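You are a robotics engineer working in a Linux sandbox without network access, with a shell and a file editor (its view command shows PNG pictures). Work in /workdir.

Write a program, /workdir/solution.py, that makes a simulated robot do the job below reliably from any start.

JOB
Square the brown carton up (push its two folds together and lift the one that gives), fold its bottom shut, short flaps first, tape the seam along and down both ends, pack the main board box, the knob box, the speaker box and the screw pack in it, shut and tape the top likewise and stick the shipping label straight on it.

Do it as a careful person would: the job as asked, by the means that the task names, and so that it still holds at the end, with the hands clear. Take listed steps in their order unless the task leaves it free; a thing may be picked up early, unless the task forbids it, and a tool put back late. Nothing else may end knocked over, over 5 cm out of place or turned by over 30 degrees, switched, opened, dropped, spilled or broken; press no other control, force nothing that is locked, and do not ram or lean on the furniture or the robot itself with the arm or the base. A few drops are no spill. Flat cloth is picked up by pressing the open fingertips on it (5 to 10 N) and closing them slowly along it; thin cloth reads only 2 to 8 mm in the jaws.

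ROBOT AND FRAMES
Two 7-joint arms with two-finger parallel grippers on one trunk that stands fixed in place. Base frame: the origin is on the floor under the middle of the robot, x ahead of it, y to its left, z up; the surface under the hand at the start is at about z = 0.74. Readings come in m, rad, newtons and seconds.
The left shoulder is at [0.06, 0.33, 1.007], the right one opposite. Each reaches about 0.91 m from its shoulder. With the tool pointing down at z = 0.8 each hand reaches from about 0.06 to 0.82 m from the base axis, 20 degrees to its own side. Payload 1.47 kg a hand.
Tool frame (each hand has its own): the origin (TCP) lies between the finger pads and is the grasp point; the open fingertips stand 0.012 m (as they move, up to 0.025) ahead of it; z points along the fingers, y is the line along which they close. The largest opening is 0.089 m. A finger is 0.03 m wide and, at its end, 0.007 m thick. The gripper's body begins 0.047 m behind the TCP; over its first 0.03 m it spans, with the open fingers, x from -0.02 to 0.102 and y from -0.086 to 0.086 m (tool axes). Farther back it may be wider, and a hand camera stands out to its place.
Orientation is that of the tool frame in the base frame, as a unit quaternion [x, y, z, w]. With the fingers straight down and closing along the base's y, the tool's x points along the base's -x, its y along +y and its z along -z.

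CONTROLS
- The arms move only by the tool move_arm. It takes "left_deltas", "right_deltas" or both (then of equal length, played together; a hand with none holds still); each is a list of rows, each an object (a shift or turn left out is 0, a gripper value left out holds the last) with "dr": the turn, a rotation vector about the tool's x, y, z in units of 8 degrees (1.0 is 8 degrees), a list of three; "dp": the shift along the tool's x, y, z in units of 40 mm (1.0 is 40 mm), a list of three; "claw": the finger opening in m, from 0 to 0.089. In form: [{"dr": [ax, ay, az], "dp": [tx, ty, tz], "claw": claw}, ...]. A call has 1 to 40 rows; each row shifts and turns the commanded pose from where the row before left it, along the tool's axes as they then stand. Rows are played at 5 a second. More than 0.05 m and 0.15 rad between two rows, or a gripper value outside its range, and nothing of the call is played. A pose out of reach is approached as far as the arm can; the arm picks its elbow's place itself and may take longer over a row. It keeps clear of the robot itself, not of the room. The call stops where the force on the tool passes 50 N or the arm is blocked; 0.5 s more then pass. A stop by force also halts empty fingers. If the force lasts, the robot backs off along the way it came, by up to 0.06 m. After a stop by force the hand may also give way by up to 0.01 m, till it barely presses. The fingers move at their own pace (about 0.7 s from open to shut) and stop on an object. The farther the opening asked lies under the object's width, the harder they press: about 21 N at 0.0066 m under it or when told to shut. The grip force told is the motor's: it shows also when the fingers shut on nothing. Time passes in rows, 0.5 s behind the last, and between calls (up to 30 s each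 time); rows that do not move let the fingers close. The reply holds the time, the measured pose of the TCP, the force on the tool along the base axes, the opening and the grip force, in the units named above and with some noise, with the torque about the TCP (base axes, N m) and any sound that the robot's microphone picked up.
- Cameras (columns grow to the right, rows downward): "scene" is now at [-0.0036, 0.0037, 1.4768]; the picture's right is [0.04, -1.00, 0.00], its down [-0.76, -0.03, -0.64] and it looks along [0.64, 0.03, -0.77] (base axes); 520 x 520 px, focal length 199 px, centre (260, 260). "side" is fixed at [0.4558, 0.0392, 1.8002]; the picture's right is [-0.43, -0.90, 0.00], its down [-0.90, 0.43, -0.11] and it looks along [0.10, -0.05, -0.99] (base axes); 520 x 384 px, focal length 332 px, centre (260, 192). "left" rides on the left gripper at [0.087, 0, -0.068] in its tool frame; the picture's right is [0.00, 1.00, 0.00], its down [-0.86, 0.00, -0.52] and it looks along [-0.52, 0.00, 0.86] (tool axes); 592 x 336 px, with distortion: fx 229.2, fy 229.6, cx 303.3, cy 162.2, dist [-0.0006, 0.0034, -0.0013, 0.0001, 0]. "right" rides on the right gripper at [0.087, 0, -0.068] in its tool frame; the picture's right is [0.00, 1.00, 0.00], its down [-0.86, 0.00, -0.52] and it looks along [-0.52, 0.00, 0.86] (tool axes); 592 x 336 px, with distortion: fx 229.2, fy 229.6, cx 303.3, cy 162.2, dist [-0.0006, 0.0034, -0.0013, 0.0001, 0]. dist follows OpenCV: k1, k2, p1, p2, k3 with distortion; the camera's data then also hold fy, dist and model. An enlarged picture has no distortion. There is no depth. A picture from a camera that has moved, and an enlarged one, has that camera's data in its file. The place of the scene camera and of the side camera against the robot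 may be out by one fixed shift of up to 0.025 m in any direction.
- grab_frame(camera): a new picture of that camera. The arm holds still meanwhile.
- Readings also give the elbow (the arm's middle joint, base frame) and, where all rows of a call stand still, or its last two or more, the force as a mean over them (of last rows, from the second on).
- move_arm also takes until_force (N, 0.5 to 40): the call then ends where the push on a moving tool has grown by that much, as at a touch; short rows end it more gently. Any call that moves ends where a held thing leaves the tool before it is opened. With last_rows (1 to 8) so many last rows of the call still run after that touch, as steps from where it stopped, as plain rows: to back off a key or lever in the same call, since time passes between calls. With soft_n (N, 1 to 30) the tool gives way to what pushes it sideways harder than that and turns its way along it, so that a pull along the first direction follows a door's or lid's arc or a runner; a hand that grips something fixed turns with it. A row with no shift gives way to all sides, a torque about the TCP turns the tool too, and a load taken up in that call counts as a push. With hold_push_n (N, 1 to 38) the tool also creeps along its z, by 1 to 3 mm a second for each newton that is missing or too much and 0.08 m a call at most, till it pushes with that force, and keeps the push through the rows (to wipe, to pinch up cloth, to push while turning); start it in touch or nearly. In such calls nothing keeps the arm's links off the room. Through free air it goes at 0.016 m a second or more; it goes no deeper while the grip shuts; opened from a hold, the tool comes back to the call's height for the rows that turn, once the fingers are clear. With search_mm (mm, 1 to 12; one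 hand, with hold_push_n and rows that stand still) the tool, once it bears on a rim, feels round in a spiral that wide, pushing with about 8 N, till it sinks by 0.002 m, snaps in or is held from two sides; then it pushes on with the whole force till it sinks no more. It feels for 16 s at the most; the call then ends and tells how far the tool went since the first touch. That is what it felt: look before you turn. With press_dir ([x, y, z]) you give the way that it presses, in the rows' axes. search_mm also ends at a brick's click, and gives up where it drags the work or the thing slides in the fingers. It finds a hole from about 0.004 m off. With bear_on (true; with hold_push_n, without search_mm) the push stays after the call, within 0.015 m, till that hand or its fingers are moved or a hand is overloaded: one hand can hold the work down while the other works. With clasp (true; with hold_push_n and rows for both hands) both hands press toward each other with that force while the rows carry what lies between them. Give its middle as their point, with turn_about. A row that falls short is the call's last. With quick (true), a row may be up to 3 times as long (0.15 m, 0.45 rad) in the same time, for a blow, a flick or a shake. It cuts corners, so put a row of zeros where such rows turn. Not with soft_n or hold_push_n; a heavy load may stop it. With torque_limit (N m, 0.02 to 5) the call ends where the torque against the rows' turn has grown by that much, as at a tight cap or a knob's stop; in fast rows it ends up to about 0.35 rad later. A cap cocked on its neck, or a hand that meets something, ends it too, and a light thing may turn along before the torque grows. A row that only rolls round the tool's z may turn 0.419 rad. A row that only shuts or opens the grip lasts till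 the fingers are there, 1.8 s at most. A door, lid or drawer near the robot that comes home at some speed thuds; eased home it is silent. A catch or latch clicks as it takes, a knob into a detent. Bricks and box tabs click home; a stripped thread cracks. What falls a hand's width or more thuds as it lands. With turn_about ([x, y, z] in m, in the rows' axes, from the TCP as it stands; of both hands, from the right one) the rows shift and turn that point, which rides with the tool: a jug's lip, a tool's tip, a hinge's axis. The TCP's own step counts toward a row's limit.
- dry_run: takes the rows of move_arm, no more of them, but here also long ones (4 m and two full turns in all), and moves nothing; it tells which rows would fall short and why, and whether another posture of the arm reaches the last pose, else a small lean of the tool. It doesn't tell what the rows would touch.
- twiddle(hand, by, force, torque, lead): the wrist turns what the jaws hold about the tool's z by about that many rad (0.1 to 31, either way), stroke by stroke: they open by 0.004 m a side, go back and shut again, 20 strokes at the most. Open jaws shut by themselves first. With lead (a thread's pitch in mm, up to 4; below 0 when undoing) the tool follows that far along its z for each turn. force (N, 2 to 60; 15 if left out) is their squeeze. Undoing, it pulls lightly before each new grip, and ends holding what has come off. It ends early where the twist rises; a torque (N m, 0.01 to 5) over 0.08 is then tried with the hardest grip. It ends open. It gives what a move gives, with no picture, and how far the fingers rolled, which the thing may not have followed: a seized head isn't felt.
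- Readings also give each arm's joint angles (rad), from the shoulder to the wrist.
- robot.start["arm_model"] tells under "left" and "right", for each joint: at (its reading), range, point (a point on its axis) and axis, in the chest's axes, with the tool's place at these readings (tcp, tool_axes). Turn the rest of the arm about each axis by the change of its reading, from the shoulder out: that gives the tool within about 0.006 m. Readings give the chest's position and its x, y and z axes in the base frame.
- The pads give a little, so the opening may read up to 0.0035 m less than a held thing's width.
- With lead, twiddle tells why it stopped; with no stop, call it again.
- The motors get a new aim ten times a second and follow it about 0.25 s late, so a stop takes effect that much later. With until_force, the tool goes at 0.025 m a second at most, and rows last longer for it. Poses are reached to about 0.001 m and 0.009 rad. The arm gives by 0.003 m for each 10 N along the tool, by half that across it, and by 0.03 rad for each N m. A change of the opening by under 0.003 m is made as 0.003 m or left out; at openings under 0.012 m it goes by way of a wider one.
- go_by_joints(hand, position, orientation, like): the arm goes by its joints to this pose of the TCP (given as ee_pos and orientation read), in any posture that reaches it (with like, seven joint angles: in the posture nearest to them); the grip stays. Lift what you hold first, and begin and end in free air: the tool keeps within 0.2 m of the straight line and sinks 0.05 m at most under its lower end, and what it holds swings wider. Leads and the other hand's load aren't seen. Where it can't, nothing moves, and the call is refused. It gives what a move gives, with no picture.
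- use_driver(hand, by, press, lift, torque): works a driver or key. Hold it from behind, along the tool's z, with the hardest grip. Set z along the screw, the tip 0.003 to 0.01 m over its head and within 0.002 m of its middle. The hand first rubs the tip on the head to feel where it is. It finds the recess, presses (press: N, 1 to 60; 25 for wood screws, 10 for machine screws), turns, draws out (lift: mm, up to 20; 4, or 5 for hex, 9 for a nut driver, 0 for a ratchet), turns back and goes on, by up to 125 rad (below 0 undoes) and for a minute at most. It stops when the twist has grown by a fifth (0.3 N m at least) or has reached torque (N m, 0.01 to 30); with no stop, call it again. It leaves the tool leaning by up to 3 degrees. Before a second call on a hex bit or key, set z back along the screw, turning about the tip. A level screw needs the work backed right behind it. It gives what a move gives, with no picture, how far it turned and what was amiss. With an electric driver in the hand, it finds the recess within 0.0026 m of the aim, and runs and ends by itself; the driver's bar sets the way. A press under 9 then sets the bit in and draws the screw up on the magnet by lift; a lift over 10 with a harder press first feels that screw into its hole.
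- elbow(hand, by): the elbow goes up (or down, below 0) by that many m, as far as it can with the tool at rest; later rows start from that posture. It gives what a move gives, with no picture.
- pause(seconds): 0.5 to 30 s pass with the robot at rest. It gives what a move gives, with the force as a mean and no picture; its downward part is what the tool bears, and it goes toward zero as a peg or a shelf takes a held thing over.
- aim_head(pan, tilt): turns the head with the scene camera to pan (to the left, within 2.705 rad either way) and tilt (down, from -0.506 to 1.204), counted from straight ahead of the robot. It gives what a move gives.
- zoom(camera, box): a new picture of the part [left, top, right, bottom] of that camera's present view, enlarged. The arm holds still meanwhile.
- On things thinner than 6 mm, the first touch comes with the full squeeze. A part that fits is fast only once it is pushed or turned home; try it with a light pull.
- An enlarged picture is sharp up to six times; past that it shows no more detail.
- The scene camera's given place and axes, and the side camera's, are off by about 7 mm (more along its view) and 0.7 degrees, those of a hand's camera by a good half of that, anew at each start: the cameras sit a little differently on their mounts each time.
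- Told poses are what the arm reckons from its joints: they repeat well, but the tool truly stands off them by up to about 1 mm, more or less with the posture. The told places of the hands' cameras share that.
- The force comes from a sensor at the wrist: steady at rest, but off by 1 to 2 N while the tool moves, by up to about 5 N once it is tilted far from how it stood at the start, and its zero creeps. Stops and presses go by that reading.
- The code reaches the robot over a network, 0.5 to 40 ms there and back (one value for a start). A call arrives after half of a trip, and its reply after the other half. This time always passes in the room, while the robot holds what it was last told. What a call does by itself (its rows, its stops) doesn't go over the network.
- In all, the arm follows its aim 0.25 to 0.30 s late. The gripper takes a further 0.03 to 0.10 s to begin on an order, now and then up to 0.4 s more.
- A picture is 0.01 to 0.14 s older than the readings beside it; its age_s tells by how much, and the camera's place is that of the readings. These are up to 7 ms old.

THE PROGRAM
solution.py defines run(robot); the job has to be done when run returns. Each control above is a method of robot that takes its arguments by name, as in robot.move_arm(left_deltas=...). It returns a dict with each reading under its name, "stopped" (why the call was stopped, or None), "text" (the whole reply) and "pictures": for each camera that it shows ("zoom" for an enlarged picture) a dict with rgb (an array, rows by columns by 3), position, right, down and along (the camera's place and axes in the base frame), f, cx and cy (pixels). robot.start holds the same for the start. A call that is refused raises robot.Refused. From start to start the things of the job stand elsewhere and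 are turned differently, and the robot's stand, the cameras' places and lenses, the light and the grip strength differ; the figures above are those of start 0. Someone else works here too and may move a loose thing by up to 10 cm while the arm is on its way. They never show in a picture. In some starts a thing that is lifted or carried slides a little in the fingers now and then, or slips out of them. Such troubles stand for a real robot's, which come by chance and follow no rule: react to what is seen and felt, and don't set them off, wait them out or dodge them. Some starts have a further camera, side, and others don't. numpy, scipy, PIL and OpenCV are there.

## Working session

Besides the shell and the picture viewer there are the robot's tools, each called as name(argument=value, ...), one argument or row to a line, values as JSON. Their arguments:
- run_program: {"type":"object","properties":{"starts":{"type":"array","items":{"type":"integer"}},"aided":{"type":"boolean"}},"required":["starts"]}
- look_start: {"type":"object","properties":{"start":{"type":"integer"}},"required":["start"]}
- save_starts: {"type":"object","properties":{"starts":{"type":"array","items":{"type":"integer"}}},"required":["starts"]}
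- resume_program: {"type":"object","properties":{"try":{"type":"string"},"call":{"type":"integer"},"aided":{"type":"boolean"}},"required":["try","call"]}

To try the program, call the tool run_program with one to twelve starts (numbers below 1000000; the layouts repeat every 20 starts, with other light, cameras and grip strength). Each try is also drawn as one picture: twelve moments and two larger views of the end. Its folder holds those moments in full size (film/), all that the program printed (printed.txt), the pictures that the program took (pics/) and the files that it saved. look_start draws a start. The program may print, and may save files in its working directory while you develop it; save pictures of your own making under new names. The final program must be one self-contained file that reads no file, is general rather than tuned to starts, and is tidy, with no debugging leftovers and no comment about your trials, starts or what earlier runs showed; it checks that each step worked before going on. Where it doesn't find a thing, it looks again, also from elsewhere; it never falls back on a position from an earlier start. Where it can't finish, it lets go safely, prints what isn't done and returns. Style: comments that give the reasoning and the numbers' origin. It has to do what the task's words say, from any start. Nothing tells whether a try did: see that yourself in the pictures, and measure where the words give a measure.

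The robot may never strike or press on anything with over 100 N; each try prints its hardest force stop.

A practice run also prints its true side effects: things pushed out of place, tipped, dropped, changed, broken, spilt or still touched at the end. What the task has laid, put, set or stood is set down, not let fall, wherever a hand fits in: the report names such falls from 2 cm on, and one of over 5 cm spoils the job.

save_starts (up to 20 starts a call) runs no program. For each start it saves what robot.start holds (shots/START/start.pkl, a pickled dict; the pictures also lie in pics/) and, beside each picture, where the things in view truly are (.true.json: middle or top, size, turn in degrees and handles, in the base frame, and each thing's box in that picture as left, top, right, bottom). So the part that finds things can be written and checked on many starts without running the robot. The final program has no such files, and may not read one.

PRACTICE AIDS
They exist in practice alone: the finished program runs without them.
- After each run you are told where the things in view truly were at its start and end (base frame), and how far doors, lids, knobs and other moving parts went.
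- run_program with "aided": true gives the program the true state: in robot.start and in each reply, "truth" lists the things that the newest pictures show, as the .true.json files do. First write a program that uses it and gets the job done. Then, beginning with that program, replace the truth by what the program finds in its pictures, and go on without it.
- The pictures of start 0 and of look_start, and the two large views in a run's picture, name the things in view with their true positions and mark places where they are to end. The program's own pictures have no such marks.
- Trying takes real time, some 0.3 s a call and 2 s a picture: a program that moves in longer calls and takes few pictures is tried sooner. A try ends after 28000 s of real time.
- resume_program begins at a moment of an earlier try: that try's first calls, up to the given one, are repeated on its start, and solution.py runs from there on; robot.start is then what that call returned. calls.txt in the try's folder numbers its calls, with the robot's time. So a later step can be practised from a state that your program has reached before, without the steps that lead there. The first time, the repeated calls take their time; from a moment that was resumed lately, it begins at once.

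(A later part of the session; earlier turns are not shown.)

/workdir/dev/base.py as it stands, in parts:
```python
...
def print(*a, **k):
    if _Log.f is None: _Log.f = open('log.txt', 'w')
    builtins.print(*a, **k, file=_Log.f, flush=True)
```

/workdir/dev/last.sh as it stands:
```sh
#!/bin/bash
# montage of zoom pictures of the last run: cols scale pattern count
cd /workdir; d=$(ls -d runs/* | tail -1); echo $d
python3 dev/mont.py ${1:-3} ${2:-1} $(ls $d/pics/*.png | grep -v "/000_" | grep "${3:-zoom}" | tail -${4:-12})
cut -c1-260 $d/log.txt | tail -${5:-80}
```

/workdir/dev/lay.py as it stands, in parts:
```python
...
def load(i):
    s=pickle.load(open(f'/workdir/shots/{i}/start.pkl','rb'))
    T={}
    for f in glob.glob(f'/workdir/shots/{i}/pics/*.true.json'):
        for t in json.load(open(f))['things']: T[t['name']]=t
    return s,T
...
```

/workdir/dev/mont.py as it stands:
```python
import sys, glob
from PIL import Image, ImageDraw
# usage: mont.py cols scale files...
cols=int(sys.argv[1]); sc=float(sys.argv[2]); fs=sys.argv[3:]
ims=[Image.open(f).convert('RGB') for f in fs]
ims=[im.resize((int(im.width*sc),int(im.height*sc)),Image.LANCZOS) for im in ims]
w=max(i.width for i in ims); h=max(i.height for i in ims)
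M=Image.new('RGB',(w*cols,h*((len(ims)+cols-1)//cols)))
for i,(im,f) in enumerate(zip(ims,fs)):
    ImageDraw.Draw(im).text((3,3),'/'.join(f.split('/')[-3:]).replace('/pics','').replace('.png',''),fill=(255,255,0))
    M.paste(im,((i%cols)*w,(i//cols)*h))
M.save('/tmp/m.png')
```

```bash
cd /workdir; dev/last.sh 3 0.8 "zoom\|left" 4 70 | cut -c1-200
```

```text
runs/025_start10
 t=352.5 l [0.423, -0.1774, 0.9445] F[-0.6, 0.0, 13.6] w0.0720 r [0.6268, -0.1516, 1.059] F[0.0, 0.1, -4.5] w0.0220
   J [0.871, 0.545, 0.108, 1.367, -0.059, 1.222, -1.984] [-0.337, 0.667, 0.284, 1.466, 1.272, 1.73, 0.768]
   STATE  ([0.513, -0.257, 0.879], 10.0, 90) bbf=90.3 bw=92.1 fbf=90.3 lbf=90.0 ltf=0.0 lw=87.9 rbf=90.0 rw=87.9
to [-0.135 -0.06  15.   ] roller m -0.1347 h -0.0009 z -0.0614 F m -0.3 h 0.1 z 0.2 T m 0.03 h 0.16 z 0.01 w 0.022 L [-0.7 -0.1 13.7]
to [-0.126 -0.06  15.   ] roller m -0.1301 h -0.0009 z -0.0608 F m -3.6 h 0.6 z -0.7 T m -0.05 h -0.25 z -0.14 w 0.022 L [-1.9  0.4 13.5]
to [-0.123 -0.06  15.   ] roller m -0.1292 h -0.0016 z -0.0599 F m -6.0 h 0.7 z -0.1 T m -0.04 h -0.56 z -0.21 w 0.022 L [-2.8  0.3 13.8]
to [-0.1238 -0.055  15.    ] roller m -0.1286 h -0.0022 z -0.0561 F m -4.6 h 0.0 z -1.0 T m 0.04 h -0.41 z -0.19 w 0.022 L [-2.8  0.3 13.9]
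to [-0.1235 -0.045  15.    ] roller m -0.1269 h -0.0015 z -0.0467 F m -3.2 h 0.2 z -0.9 T m 0.03 h -0.27 z -0.15 w 0.022 L [-1.8  0.  13.5]
to [-0.122 -0.03  15.   ] roller m -0.1266 h -0.0018 z -0.0307 F m -3.6 h -0.1 z -0.7 T m 0.01 h -0.44 z -0.07 w 0.022 L [-1.8  0.  13.5]
   !! ['heard: rip']
to [-0.1209 -0.015  15.    ] roller m -0.1261 h -0.0020 z -0.0151 F m -4.3 h 0.1 z -0.1 T m 0.03 h -0.57 z -0.10 w 0.022 L [-1.9  0.  13.5]
to [-0.1203  0.     15.    ] roller m -0.1251 h -0.0013 z -0.0000 F m -3.4 h -0.2 z 1.3 T m 0.03 h -0.50 z -0.13 w 0.022 L [-1.6  0.  13.5]
to [-0.1199  0.006  15.    ] roller m -0.1216 h -0.0002 z 0.0047 F m -1.5 h 0.1 z 0.4 T m -0.01 h -0.10 z -0.06 w 0.022 L [-1.8 -0.1 13.4]
to [-0.1186  0.0104 15.    ] roller m -0.1184 h -0.0004 z 0.0092 F m -0.7 h 0.2 z 0.9 T m 0.00 h 0.05 z -0.03 w 0.022 L [-1.6 -0.1 13.5]
to [-0.1168  0.012  15.    ] roller m -0.1174 h -0.0004 z 0.0107 F m -0.3 h 0.1 z 0.2 T m -0.00 h 0.13 z -0.02 w 0.022 L [-1.7 -0.1 13.4]
   !! ['heard: rip, rip']
to [-0.04   0.012  0.   ] roller m -0.0396 h 0.0005 z 0.0128 F m -1.0 h 0.3 z 7.9 T m -0.04 h 0.18 z -0.04 w 0.022 L [-1.4 -0.2 13.3]
   !! ['stopped in row 1 (left hand): the held thing left the tool; the commanded pose is now the measured one']
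   STATE  ([0.513, -0.257, 0.879], 10.0, 90) bbf=90.2 btf=-0.8 bw=92.1 fbf=90.2 lbf=90.0 ltf=0.0 lw=87.9 rbf=90.0
pin t=381.8 l [0.4583, -0.0981, 0.9498] F[-4.4, 0.2, 18.3] w0.0000 r [0.5758, -0.1609, 1.1218] F[-0.2, 0.0, -4.3] w0.0220
   STATE  ([0.514, -0.259, 0.879], 10.0, 90) bbf=90.2 btf=-2.4 bw=92.1 fbf=90.2 lbf=89.9 lw=87.9 rbf=90.0 rw=87.9
   !! ['heard: rip, rip']
to [ 0.04   0.01  28.535] roller m 0.0406 h 0.0015 z 0.0112 F m 0.0 h -0.1 z 3.0 T m 0.05 h 0.09 z -0.02 w 0.022 L [-4.1 -0.1 18. ]
   !! ['heard: rip, rip']
to [ 0.117  0.008 56.   ] roller m 0.1170 h 0.0017 z 0.0096 F m 0.4 h 0.4 z 4.1 T m 0.06 h -0.17 z -0.01 w 0.022 L [-4.1 -0.1 18. ]
to [ 0.1208  0.0069 56.    ] roller m 0.1244 h 0.0017 z 0.0070 F m 3.0 h 0.0 z 4.9 T m 0.05 h 0.04 z -0.04 w 0.022 L [-3.9 -0.2 17.9]
to [ 0.1237  0.004  56.    ] roller m 0.1276 h 0.0018 z 0.0026 F m 0.9 h 0.2 z 0.5 T m -0.03 h 0.32 z -0.02 w 0.022 L [-4.  -0.1 18. ]
to [ 0.1248  0.     56.    ] roller m 0.1275 h 0.0022 z 0.0020 F m 5.5 h 0.1 z 8.2 T m 0.07 h -0.08 z -0.05 w 0.022 L [-3.6 -0.4 17.7]
   !! ['heard: rip']
to [ 0.125 -0.005 56.   ] roller m 0.1305 h 0.0028 z -0.0085 F m 2.6 h 0.3 z 0.3 T m 0.01 h 0.59 z -0.05 w 0.022 L [-2.7 -0.5 17.6]
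to [ 0.124 -0.015 56.   ] roller m 0.1302 h 0.0021 z -0.0185 F m 2.8 h 0.2 z 0.2 T m 0.01 h 0.63 z -0.04 w 0.022 L [-2.8 -0.5 17.6]
   !! ['heard: rip']
to [ 0.123 -0.03  56.   ] roller m 0.1295 h 0.0026 z -0.0341 F m 3.8 h 0.7 z 0.3 T m -0.00 h 0.75 z -0.03 w 0.022 L [-2.5 -0.3 17.5]
   !! ['heard: rip']
to [ 0.1224 -0.045  56.    ] roller m 0.1291 h 0.0028 z -0.0496 F m 4.1 h 0.5 z -0.1 T m -0.04 h 0.82 z -0.03 w 0.022 L [-2.1 -0.5 17.5]
to [ 0.122 -0.06  56.   ] roller m 0.1287 h 0.0030 z -0.0640 F m 4.3 h 0.4 z 0.4 T m 0.02 h 0.81 z -0.04 w 0.022 L [-1.9 -0.5 17.5]
   STATE  ([0.516, -0.258, 0.879], 11.0, 90) bbf=90.3 btf=-2.0 bw=92.1 fbf=90.2 lbf=90.0 lw=87.9 rbf=90.0 rw=87.9
   J [0.508, 0.145, 0.258, 2.112, 0.74, 0.469, -2.813] [-0.623, -0.237, 0.026, 2.777, 0.906, 1.981, -0.487]
   !! ['the right upper arm leant on something, up to 15 N']
to [ 0.122 -0.06  68.   ] roller m 0.1235 h -0.0006 z -0.0659 F m -12.9 h 0.1 z 1.8 T m -0.04 h 1.42 z 0.12 w 0.0364 L [-2.1  0.1 17.6]
   !! ['the right upper arm leant on something, up to 29 N', 'heard: snap']
to [ 0.122 -0.06  80.   ] roller m 0.1266 h -0.0060 z -0.0722 F m -11.2 h 29.1 z 10.0 T m 2.44 h 1.94 z -2.33 w 0.0432 L [-2.2  0.1 17.5]
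   J [0.508, 0.145, 0.258, 2.112, 0.738, 0.469, -2.813] [-0.648, -0.211, -0.049, 2.944, 0.801, 1.791, -1.035]
   !! ['the right upper arm leant on something, up to 29 N']
to [ 0.135 -0.06  70.   ] roller m 0.1367 h -0.0001 z -0.0621 F m -2.3 h 4.3 z -1.6 T m 0.35 h 0.26 z -0.48 w 0.0317 L [-2.1  0.  17.5]
   !! ['the right upper arm leant on something, up to 9 N']
to [ 0.145 -0.06  70.   ] roller m 0.1461 h -0.0021 z -0.0639 F m -6.5 h 5.9 z -1.1 T m 0.51 h 0.67 z -0.70 w 0.032 L [-2.2  0.2 17.5]
   !! ['the right upper arm leant on something, up to 14 N']
to [ 0.16 -0.06 70.  ] roller m 0.1611 h -0.0024 z -0.0646 F m -9.6 h 8.9 z -2.8 T m 0.66 h 0.74 z -0.87 w 0.0324 L [-2.   0.  17.5]
   !! ['the right upper arm leant on something, up to 18 N']
to [ 0.175 -0.06  70.   ] roller m 0.1739 h -0.0040 z -0.0657 F m -15.4 h 11.6 z -4.9 T m 0.69 h 0.74 z -1.24 w 0.0328 L [-2.3  0.3 17.8]
   !! ["right hand out of reach, approached as far as the arm can: row 1 (row 1: the arm would meet the robot's body; short by 0.008 m and 0.0 rad)", 'the right upper arm leant on something, up to 17 
to [ 0.19 -0.06 70.  ] roller m 0.1739 h -0.0040 z -0.0656 F m -15.3 h 11.6 z -4.9 T m 0.67 h 0.72 z -1.24 w 0.0328 L [-2.   0.  17.5]
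   !! ["right hand out of reach, approached as far as the arm can: row 1 (row 1: the arm would meet the robot's body; short by 0.017 m and 0.035 rad)", 'the right upper arm leant on something, up to 1
to [ 0.205 -0.06  70.   ] roller m 0.1740 h -0.0039 z -0.0656 F m -15.2 h 11.8 z -4.8 T m 0.70 h 0.71 z -1.24 w 0.0328 L [-1.9  0.  17.6]
   !! ["right hand out of reach, approached as far as the arm can: row 1 (row 1: the arm would meet the robot's body; short by 0.024 m and 0.035 rad)", 'the right upper arm leant on something, up to 1
to [ 0.22 -0.06 70.  ] roller m 0.1738 h -0.0036 z -0.0654 F m -15.2 h 11.8 z -4.8 T m 0.68 h 0.72 z -1.23 w 0.0328 L [-2.  -0.1 17.5]
   !! ['the right upper arm leant on something, up to 17 N']
   STATE  ([0.516, -0.256, 0.879], 11.0, 90) bbf=90.3 btf=-0.5 bw=92.1 fbf=90.2 lbf=90.0 lw=87.9 rbf=90.0 rw=87.9
   !! ['the right upper arm leant on something, up to 17 N']
   ready left direct 1.93 best 0.32 [-0.13  0.92  0.57  1.26  1.33  1.47 -2.07] [-0.09  1.14  0.52  1.2   1.28  1.48 -2.22]
   lowest 1.055 arm gap 0.554
   J [-0.134, 0.934, 0.583, 1.243, 1.319, 1.464, -2.066] [-0.504, -0.351, -0.377, 2.978, 0.611, 1.892, -0.822]
   !! ['the right upper arm leant on something, up to 17 N']
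   STATE  ([0.516, -0.256, 0.879], 11.0, 90) bbf=90.3 btf=-0.5 bw=92.1 fbf=90.2 lw=87.9 rbf=90.0 rtf=0.0 rw=87.9
```

View /tmp/m.png

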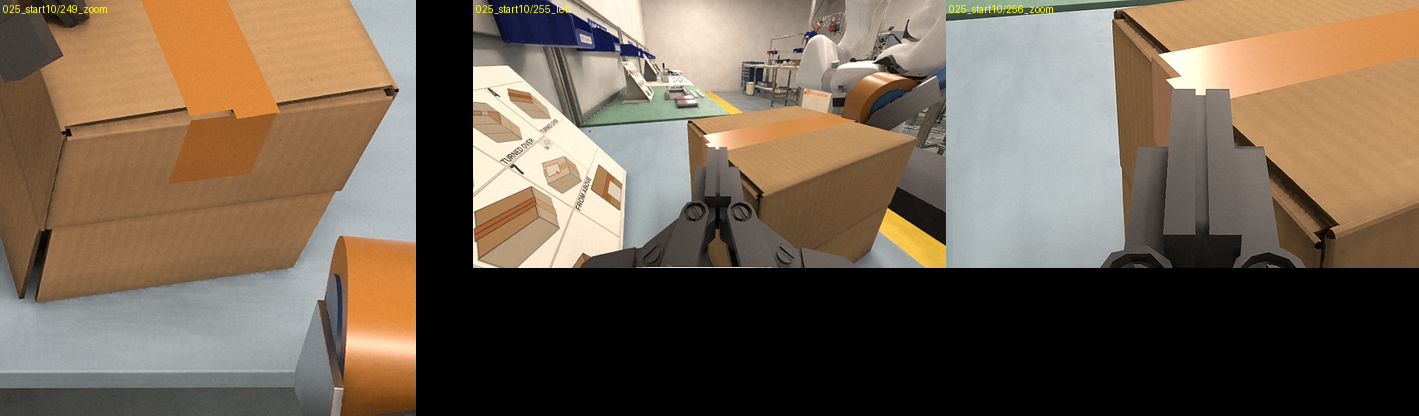

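```bash
cd /workdir
cd dev; python3 - <<'E'
import json,glob
for s in range(20):
    d={}
    for f in glob.glob('/workdir/shots/%d/pics/*.true.json'%s):
        j=json.load(open(f)); j=j if isinstance(j,list) else j.get('things',j)
        for t in j: d[t['name']]=t
    o=[]
    for k,n in (('brown carton','C'),('blue tape gun','G'),('label feeder','F'),('main board box','mb'),('knob box','kn'),('speaker box','sp'),('screw pack','sc')):
        t=d.get(k); o.append(n+(' %.2f,%.2f,%d'%(*t['centre'][:2],t['yaw']) if t else ' -'))
    o+= ['%s %s %s'%(k,t.get('centre'),t.get('yaw')) for k,t in d.items() if 'leaf' in k or 'instr' in k]
    print(s,' | '.join(o))
E
cat t3.py; python3 t3.py
```

```text
0 C 0.54,-0.14,-80 | G - | F 0.77,0.20,-94 | mb 0.54,0.08,-99 | kn 0.49,0.21,154 | sp 0.64,0.26,-141 | sc 0.81,-0.06,-28
1 C 0.57,-0.12,-90 | G - | F 0.75,0.15,-62 | mb 0.51,0.11,9 | kn 0.50,0.25,131 | sp 0.59,0.06,-120 | sc 0.59,0.27,-153
2 C 0.47,-0.15,-81 | G - | F 0.71,0.14,-90 | mb 0.47,0.06,20 | kn 0.55,0.21,-59 | sp 0.70,0.27,-123 | sc 0.61,0.07,85
3 C 0.51,-0.07,-86 | G - | F 0.64,0.17,-113 | mb 0.41,0.15,-165 | kn 0.34,0.28,74 | sp 0.47,0.27,73 | sc 0.40,0.36,126
4 C 0.61,-0.10,-90 | G - | F 0.76,0.14,-90 | mb 0.48,0.11,134 | kn 0.52,0.23,-75 | sp 0.61,0.13,58 | sc 0.63,0.28,66
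5 C 0.51,-0.09,-88 | G - | F 0.64,0.13,-86 | mb 0.46,0.12,-83 | kn 0.39,0.24,-177 | sp 0.59,0.25,-108 | sc 0.45,0.29,6
6 C 0.56,-0.20,-90 | G - | F - | mb 0.56,0.01,-115 | kn 0.41,-0.02,176 | sp 0.65,0.17,11 | sc 0.58,0.17,109
7 C 0.62,-0.14,-86 | G - | F 0.73,0.09,-92 | mb 0.51,0.04,-172 | kn 0.53,0.18,-113 | sp 0.62,0.04,177 | sc 0.65,0.24,-29
8 C 0.53,-0.09,-97 | G - | F 0.69,0.20,-72 | mb 0.44,0.13,7 | kn 0.43,0.34,98 | sp 0.54,0.24,-107 | sc 0.52,0.37,-34
9 C 0.46,-0.15,-74 | G - | F 0.67,0.06,-115 | mb 0.41,0.07,-162 | kn 0.40,0.21,44 | sp 0.51,0.12,10 | sc 0.62,0.22,134
10 C 0.45,-0.12,-88 | G - | F 0.70,0.13,-84 | mb 0.42,0.09,17 | kn 0.45,0.23,26 | sp 0.58,0.30,97 | sc 0.57,0.14,-119
11 C 0.47,-0.18,-81 | G - | F 0.61,0.11,-59 | mb 0.40,0.02,-3 | kn 0.48,0.16,-1 | sp 0.38,0.18,-172 | sc 0.70,-0.11,134
12 C 0.46,-0.19,-77 | G - | F 0.64,0.05,-93 | mb 0.40,0.04,-105 | kn 0.62,0.23,86 | sp 0.51,0.14,-59 | sc 0.42,0.14,-115
13 C 0.36,-0.08,-93 | G - | F 0.53,0.14,-88 | mb 0.42,0.32,-161 | kn 0.30,0.31,27 | sp 0.42,0.11,46 | sc 0.33,0.08,6
14 C 0.54,-0.22,-84 | G - | F - | mb 0.59,0.08,103 | kn 0.79,0.14,144 | sp 0.55,0.20,44 | sc 0.64,-0.03,-130
15 C 0.34,-0.07,-90 | G - | F 0.62,0.12,-65 | mb 0.30,0.11,-89 | kn 0.31,0.23,-64 | sp 0.51,0.26,135 | sc 0.44,0.15,-120
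16 C 0.57,-0.18,-80 | G - | F 0.72,0.07,-100 | mb 0.43,0.05,-45 | kn 0.46,0.23,145 | sp 0.54,0.13,90 | sc 0.54,0.04,1
17 C - | G - | F - | mb 0.49,-0.04,79 | kn 0.45,0.16,-43 | sp 0.68,0.16,16 | sc 0.61,0.18,-7
18 C 0.56,-0.20,-90 | G 0.59,-0.63,10 | F - | mb 0.52,-0.02,153 | kn 0.47,0.10,-87 | sp 0.46,0.16,162 | sc 0.54,0.17,124
19 C 0.50,0.00,-67 | G - | F 0.72,0.15,-89 | mb 0.68,0.33,-40 | kn 0.38,0.34,-36 | sp 0.49,0.34,53 | sc 0.43,0.22,-106
exec(open('/workdir/dev/lay.py').read().split("if __name__")[0]); del print
from PIL import Image
ims=[]
for i in range(20):
    s,T=load(i)
    pic=s['pictures']['side']
    im=ortho(pic,0.74,x0=0.1,x1=1.1,y0=-0.85,y1=0.55,res=0.003).copy()
    for x in np.arange(0.2,1.1,0.1):
        r=int((1.1-x)/0.003); im[r,::4]=(255,255,0); cv2.putText(im,'%.1f'%x,(2,r-2),0,0.35,(255,255,255))
    for y in np.arange(-0.8,0.5,0.2):
        c=int((0.55-y)/0.003); im[::4,c]=(255,255,0); cv2.putText(im,'%.1f'%y,(c+2,328),0,0.35,(255,255,255))
    cv2.putText(im,str(i),(30,25),0,0.8,(255,0,0),2)
    ims.append(im)
Image.fromarray(np.vstack([np.hstack(ims[k:k+4]) for k in range(0,20,4)])).save('/tmp/m.png')
print(s['arm_model']['right'])
{'at': [0.64734, -0.11554, 0.08308, 1.88338, 0.00803, 1.37323, -2.41344], 'range': [[-3.05433, 3.05433], [-2.02458, 2.05949], [-3.05433, 3.05433], [-0.05236, 3.15905], [-3.05433, 3.05433], [-1.65806, 3.10669], [-3.05433, 3.05433]], 'point': [[0.06, -0.33, 0.0], [0.06, -0.33, 0.0], [0.0331, -0.3504, 0.291], [0.0719, -0.3156, 0.2971], [0.3334, -0.0814, 0.3059], [0.3334, -0.0814, 0.3059], [0.3903, -0.031, 0.2089]], 'axis': [[0.0, 0.0, 1.0], [-0.6031, 0.7977, 0.0], [-0.092, -0.0695, 0.9933], [-0.6667, 0.7452, -0.0096], [0.732, 0.6524, -0.1962], [-0.6656, 0.7463, -0.0017], [0.0011, -0.0012, -1.0]], 'slides': [False,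 False, False, False, False, False, False], 'tcp': [0.3904, -0.0311, 0.0591], 'tool_axes': [[-1.0, -0.0002, -0.0011], [-0.0001, 1.0, -0.0012], [0.0011, -0.0012, -1.0]]}
```

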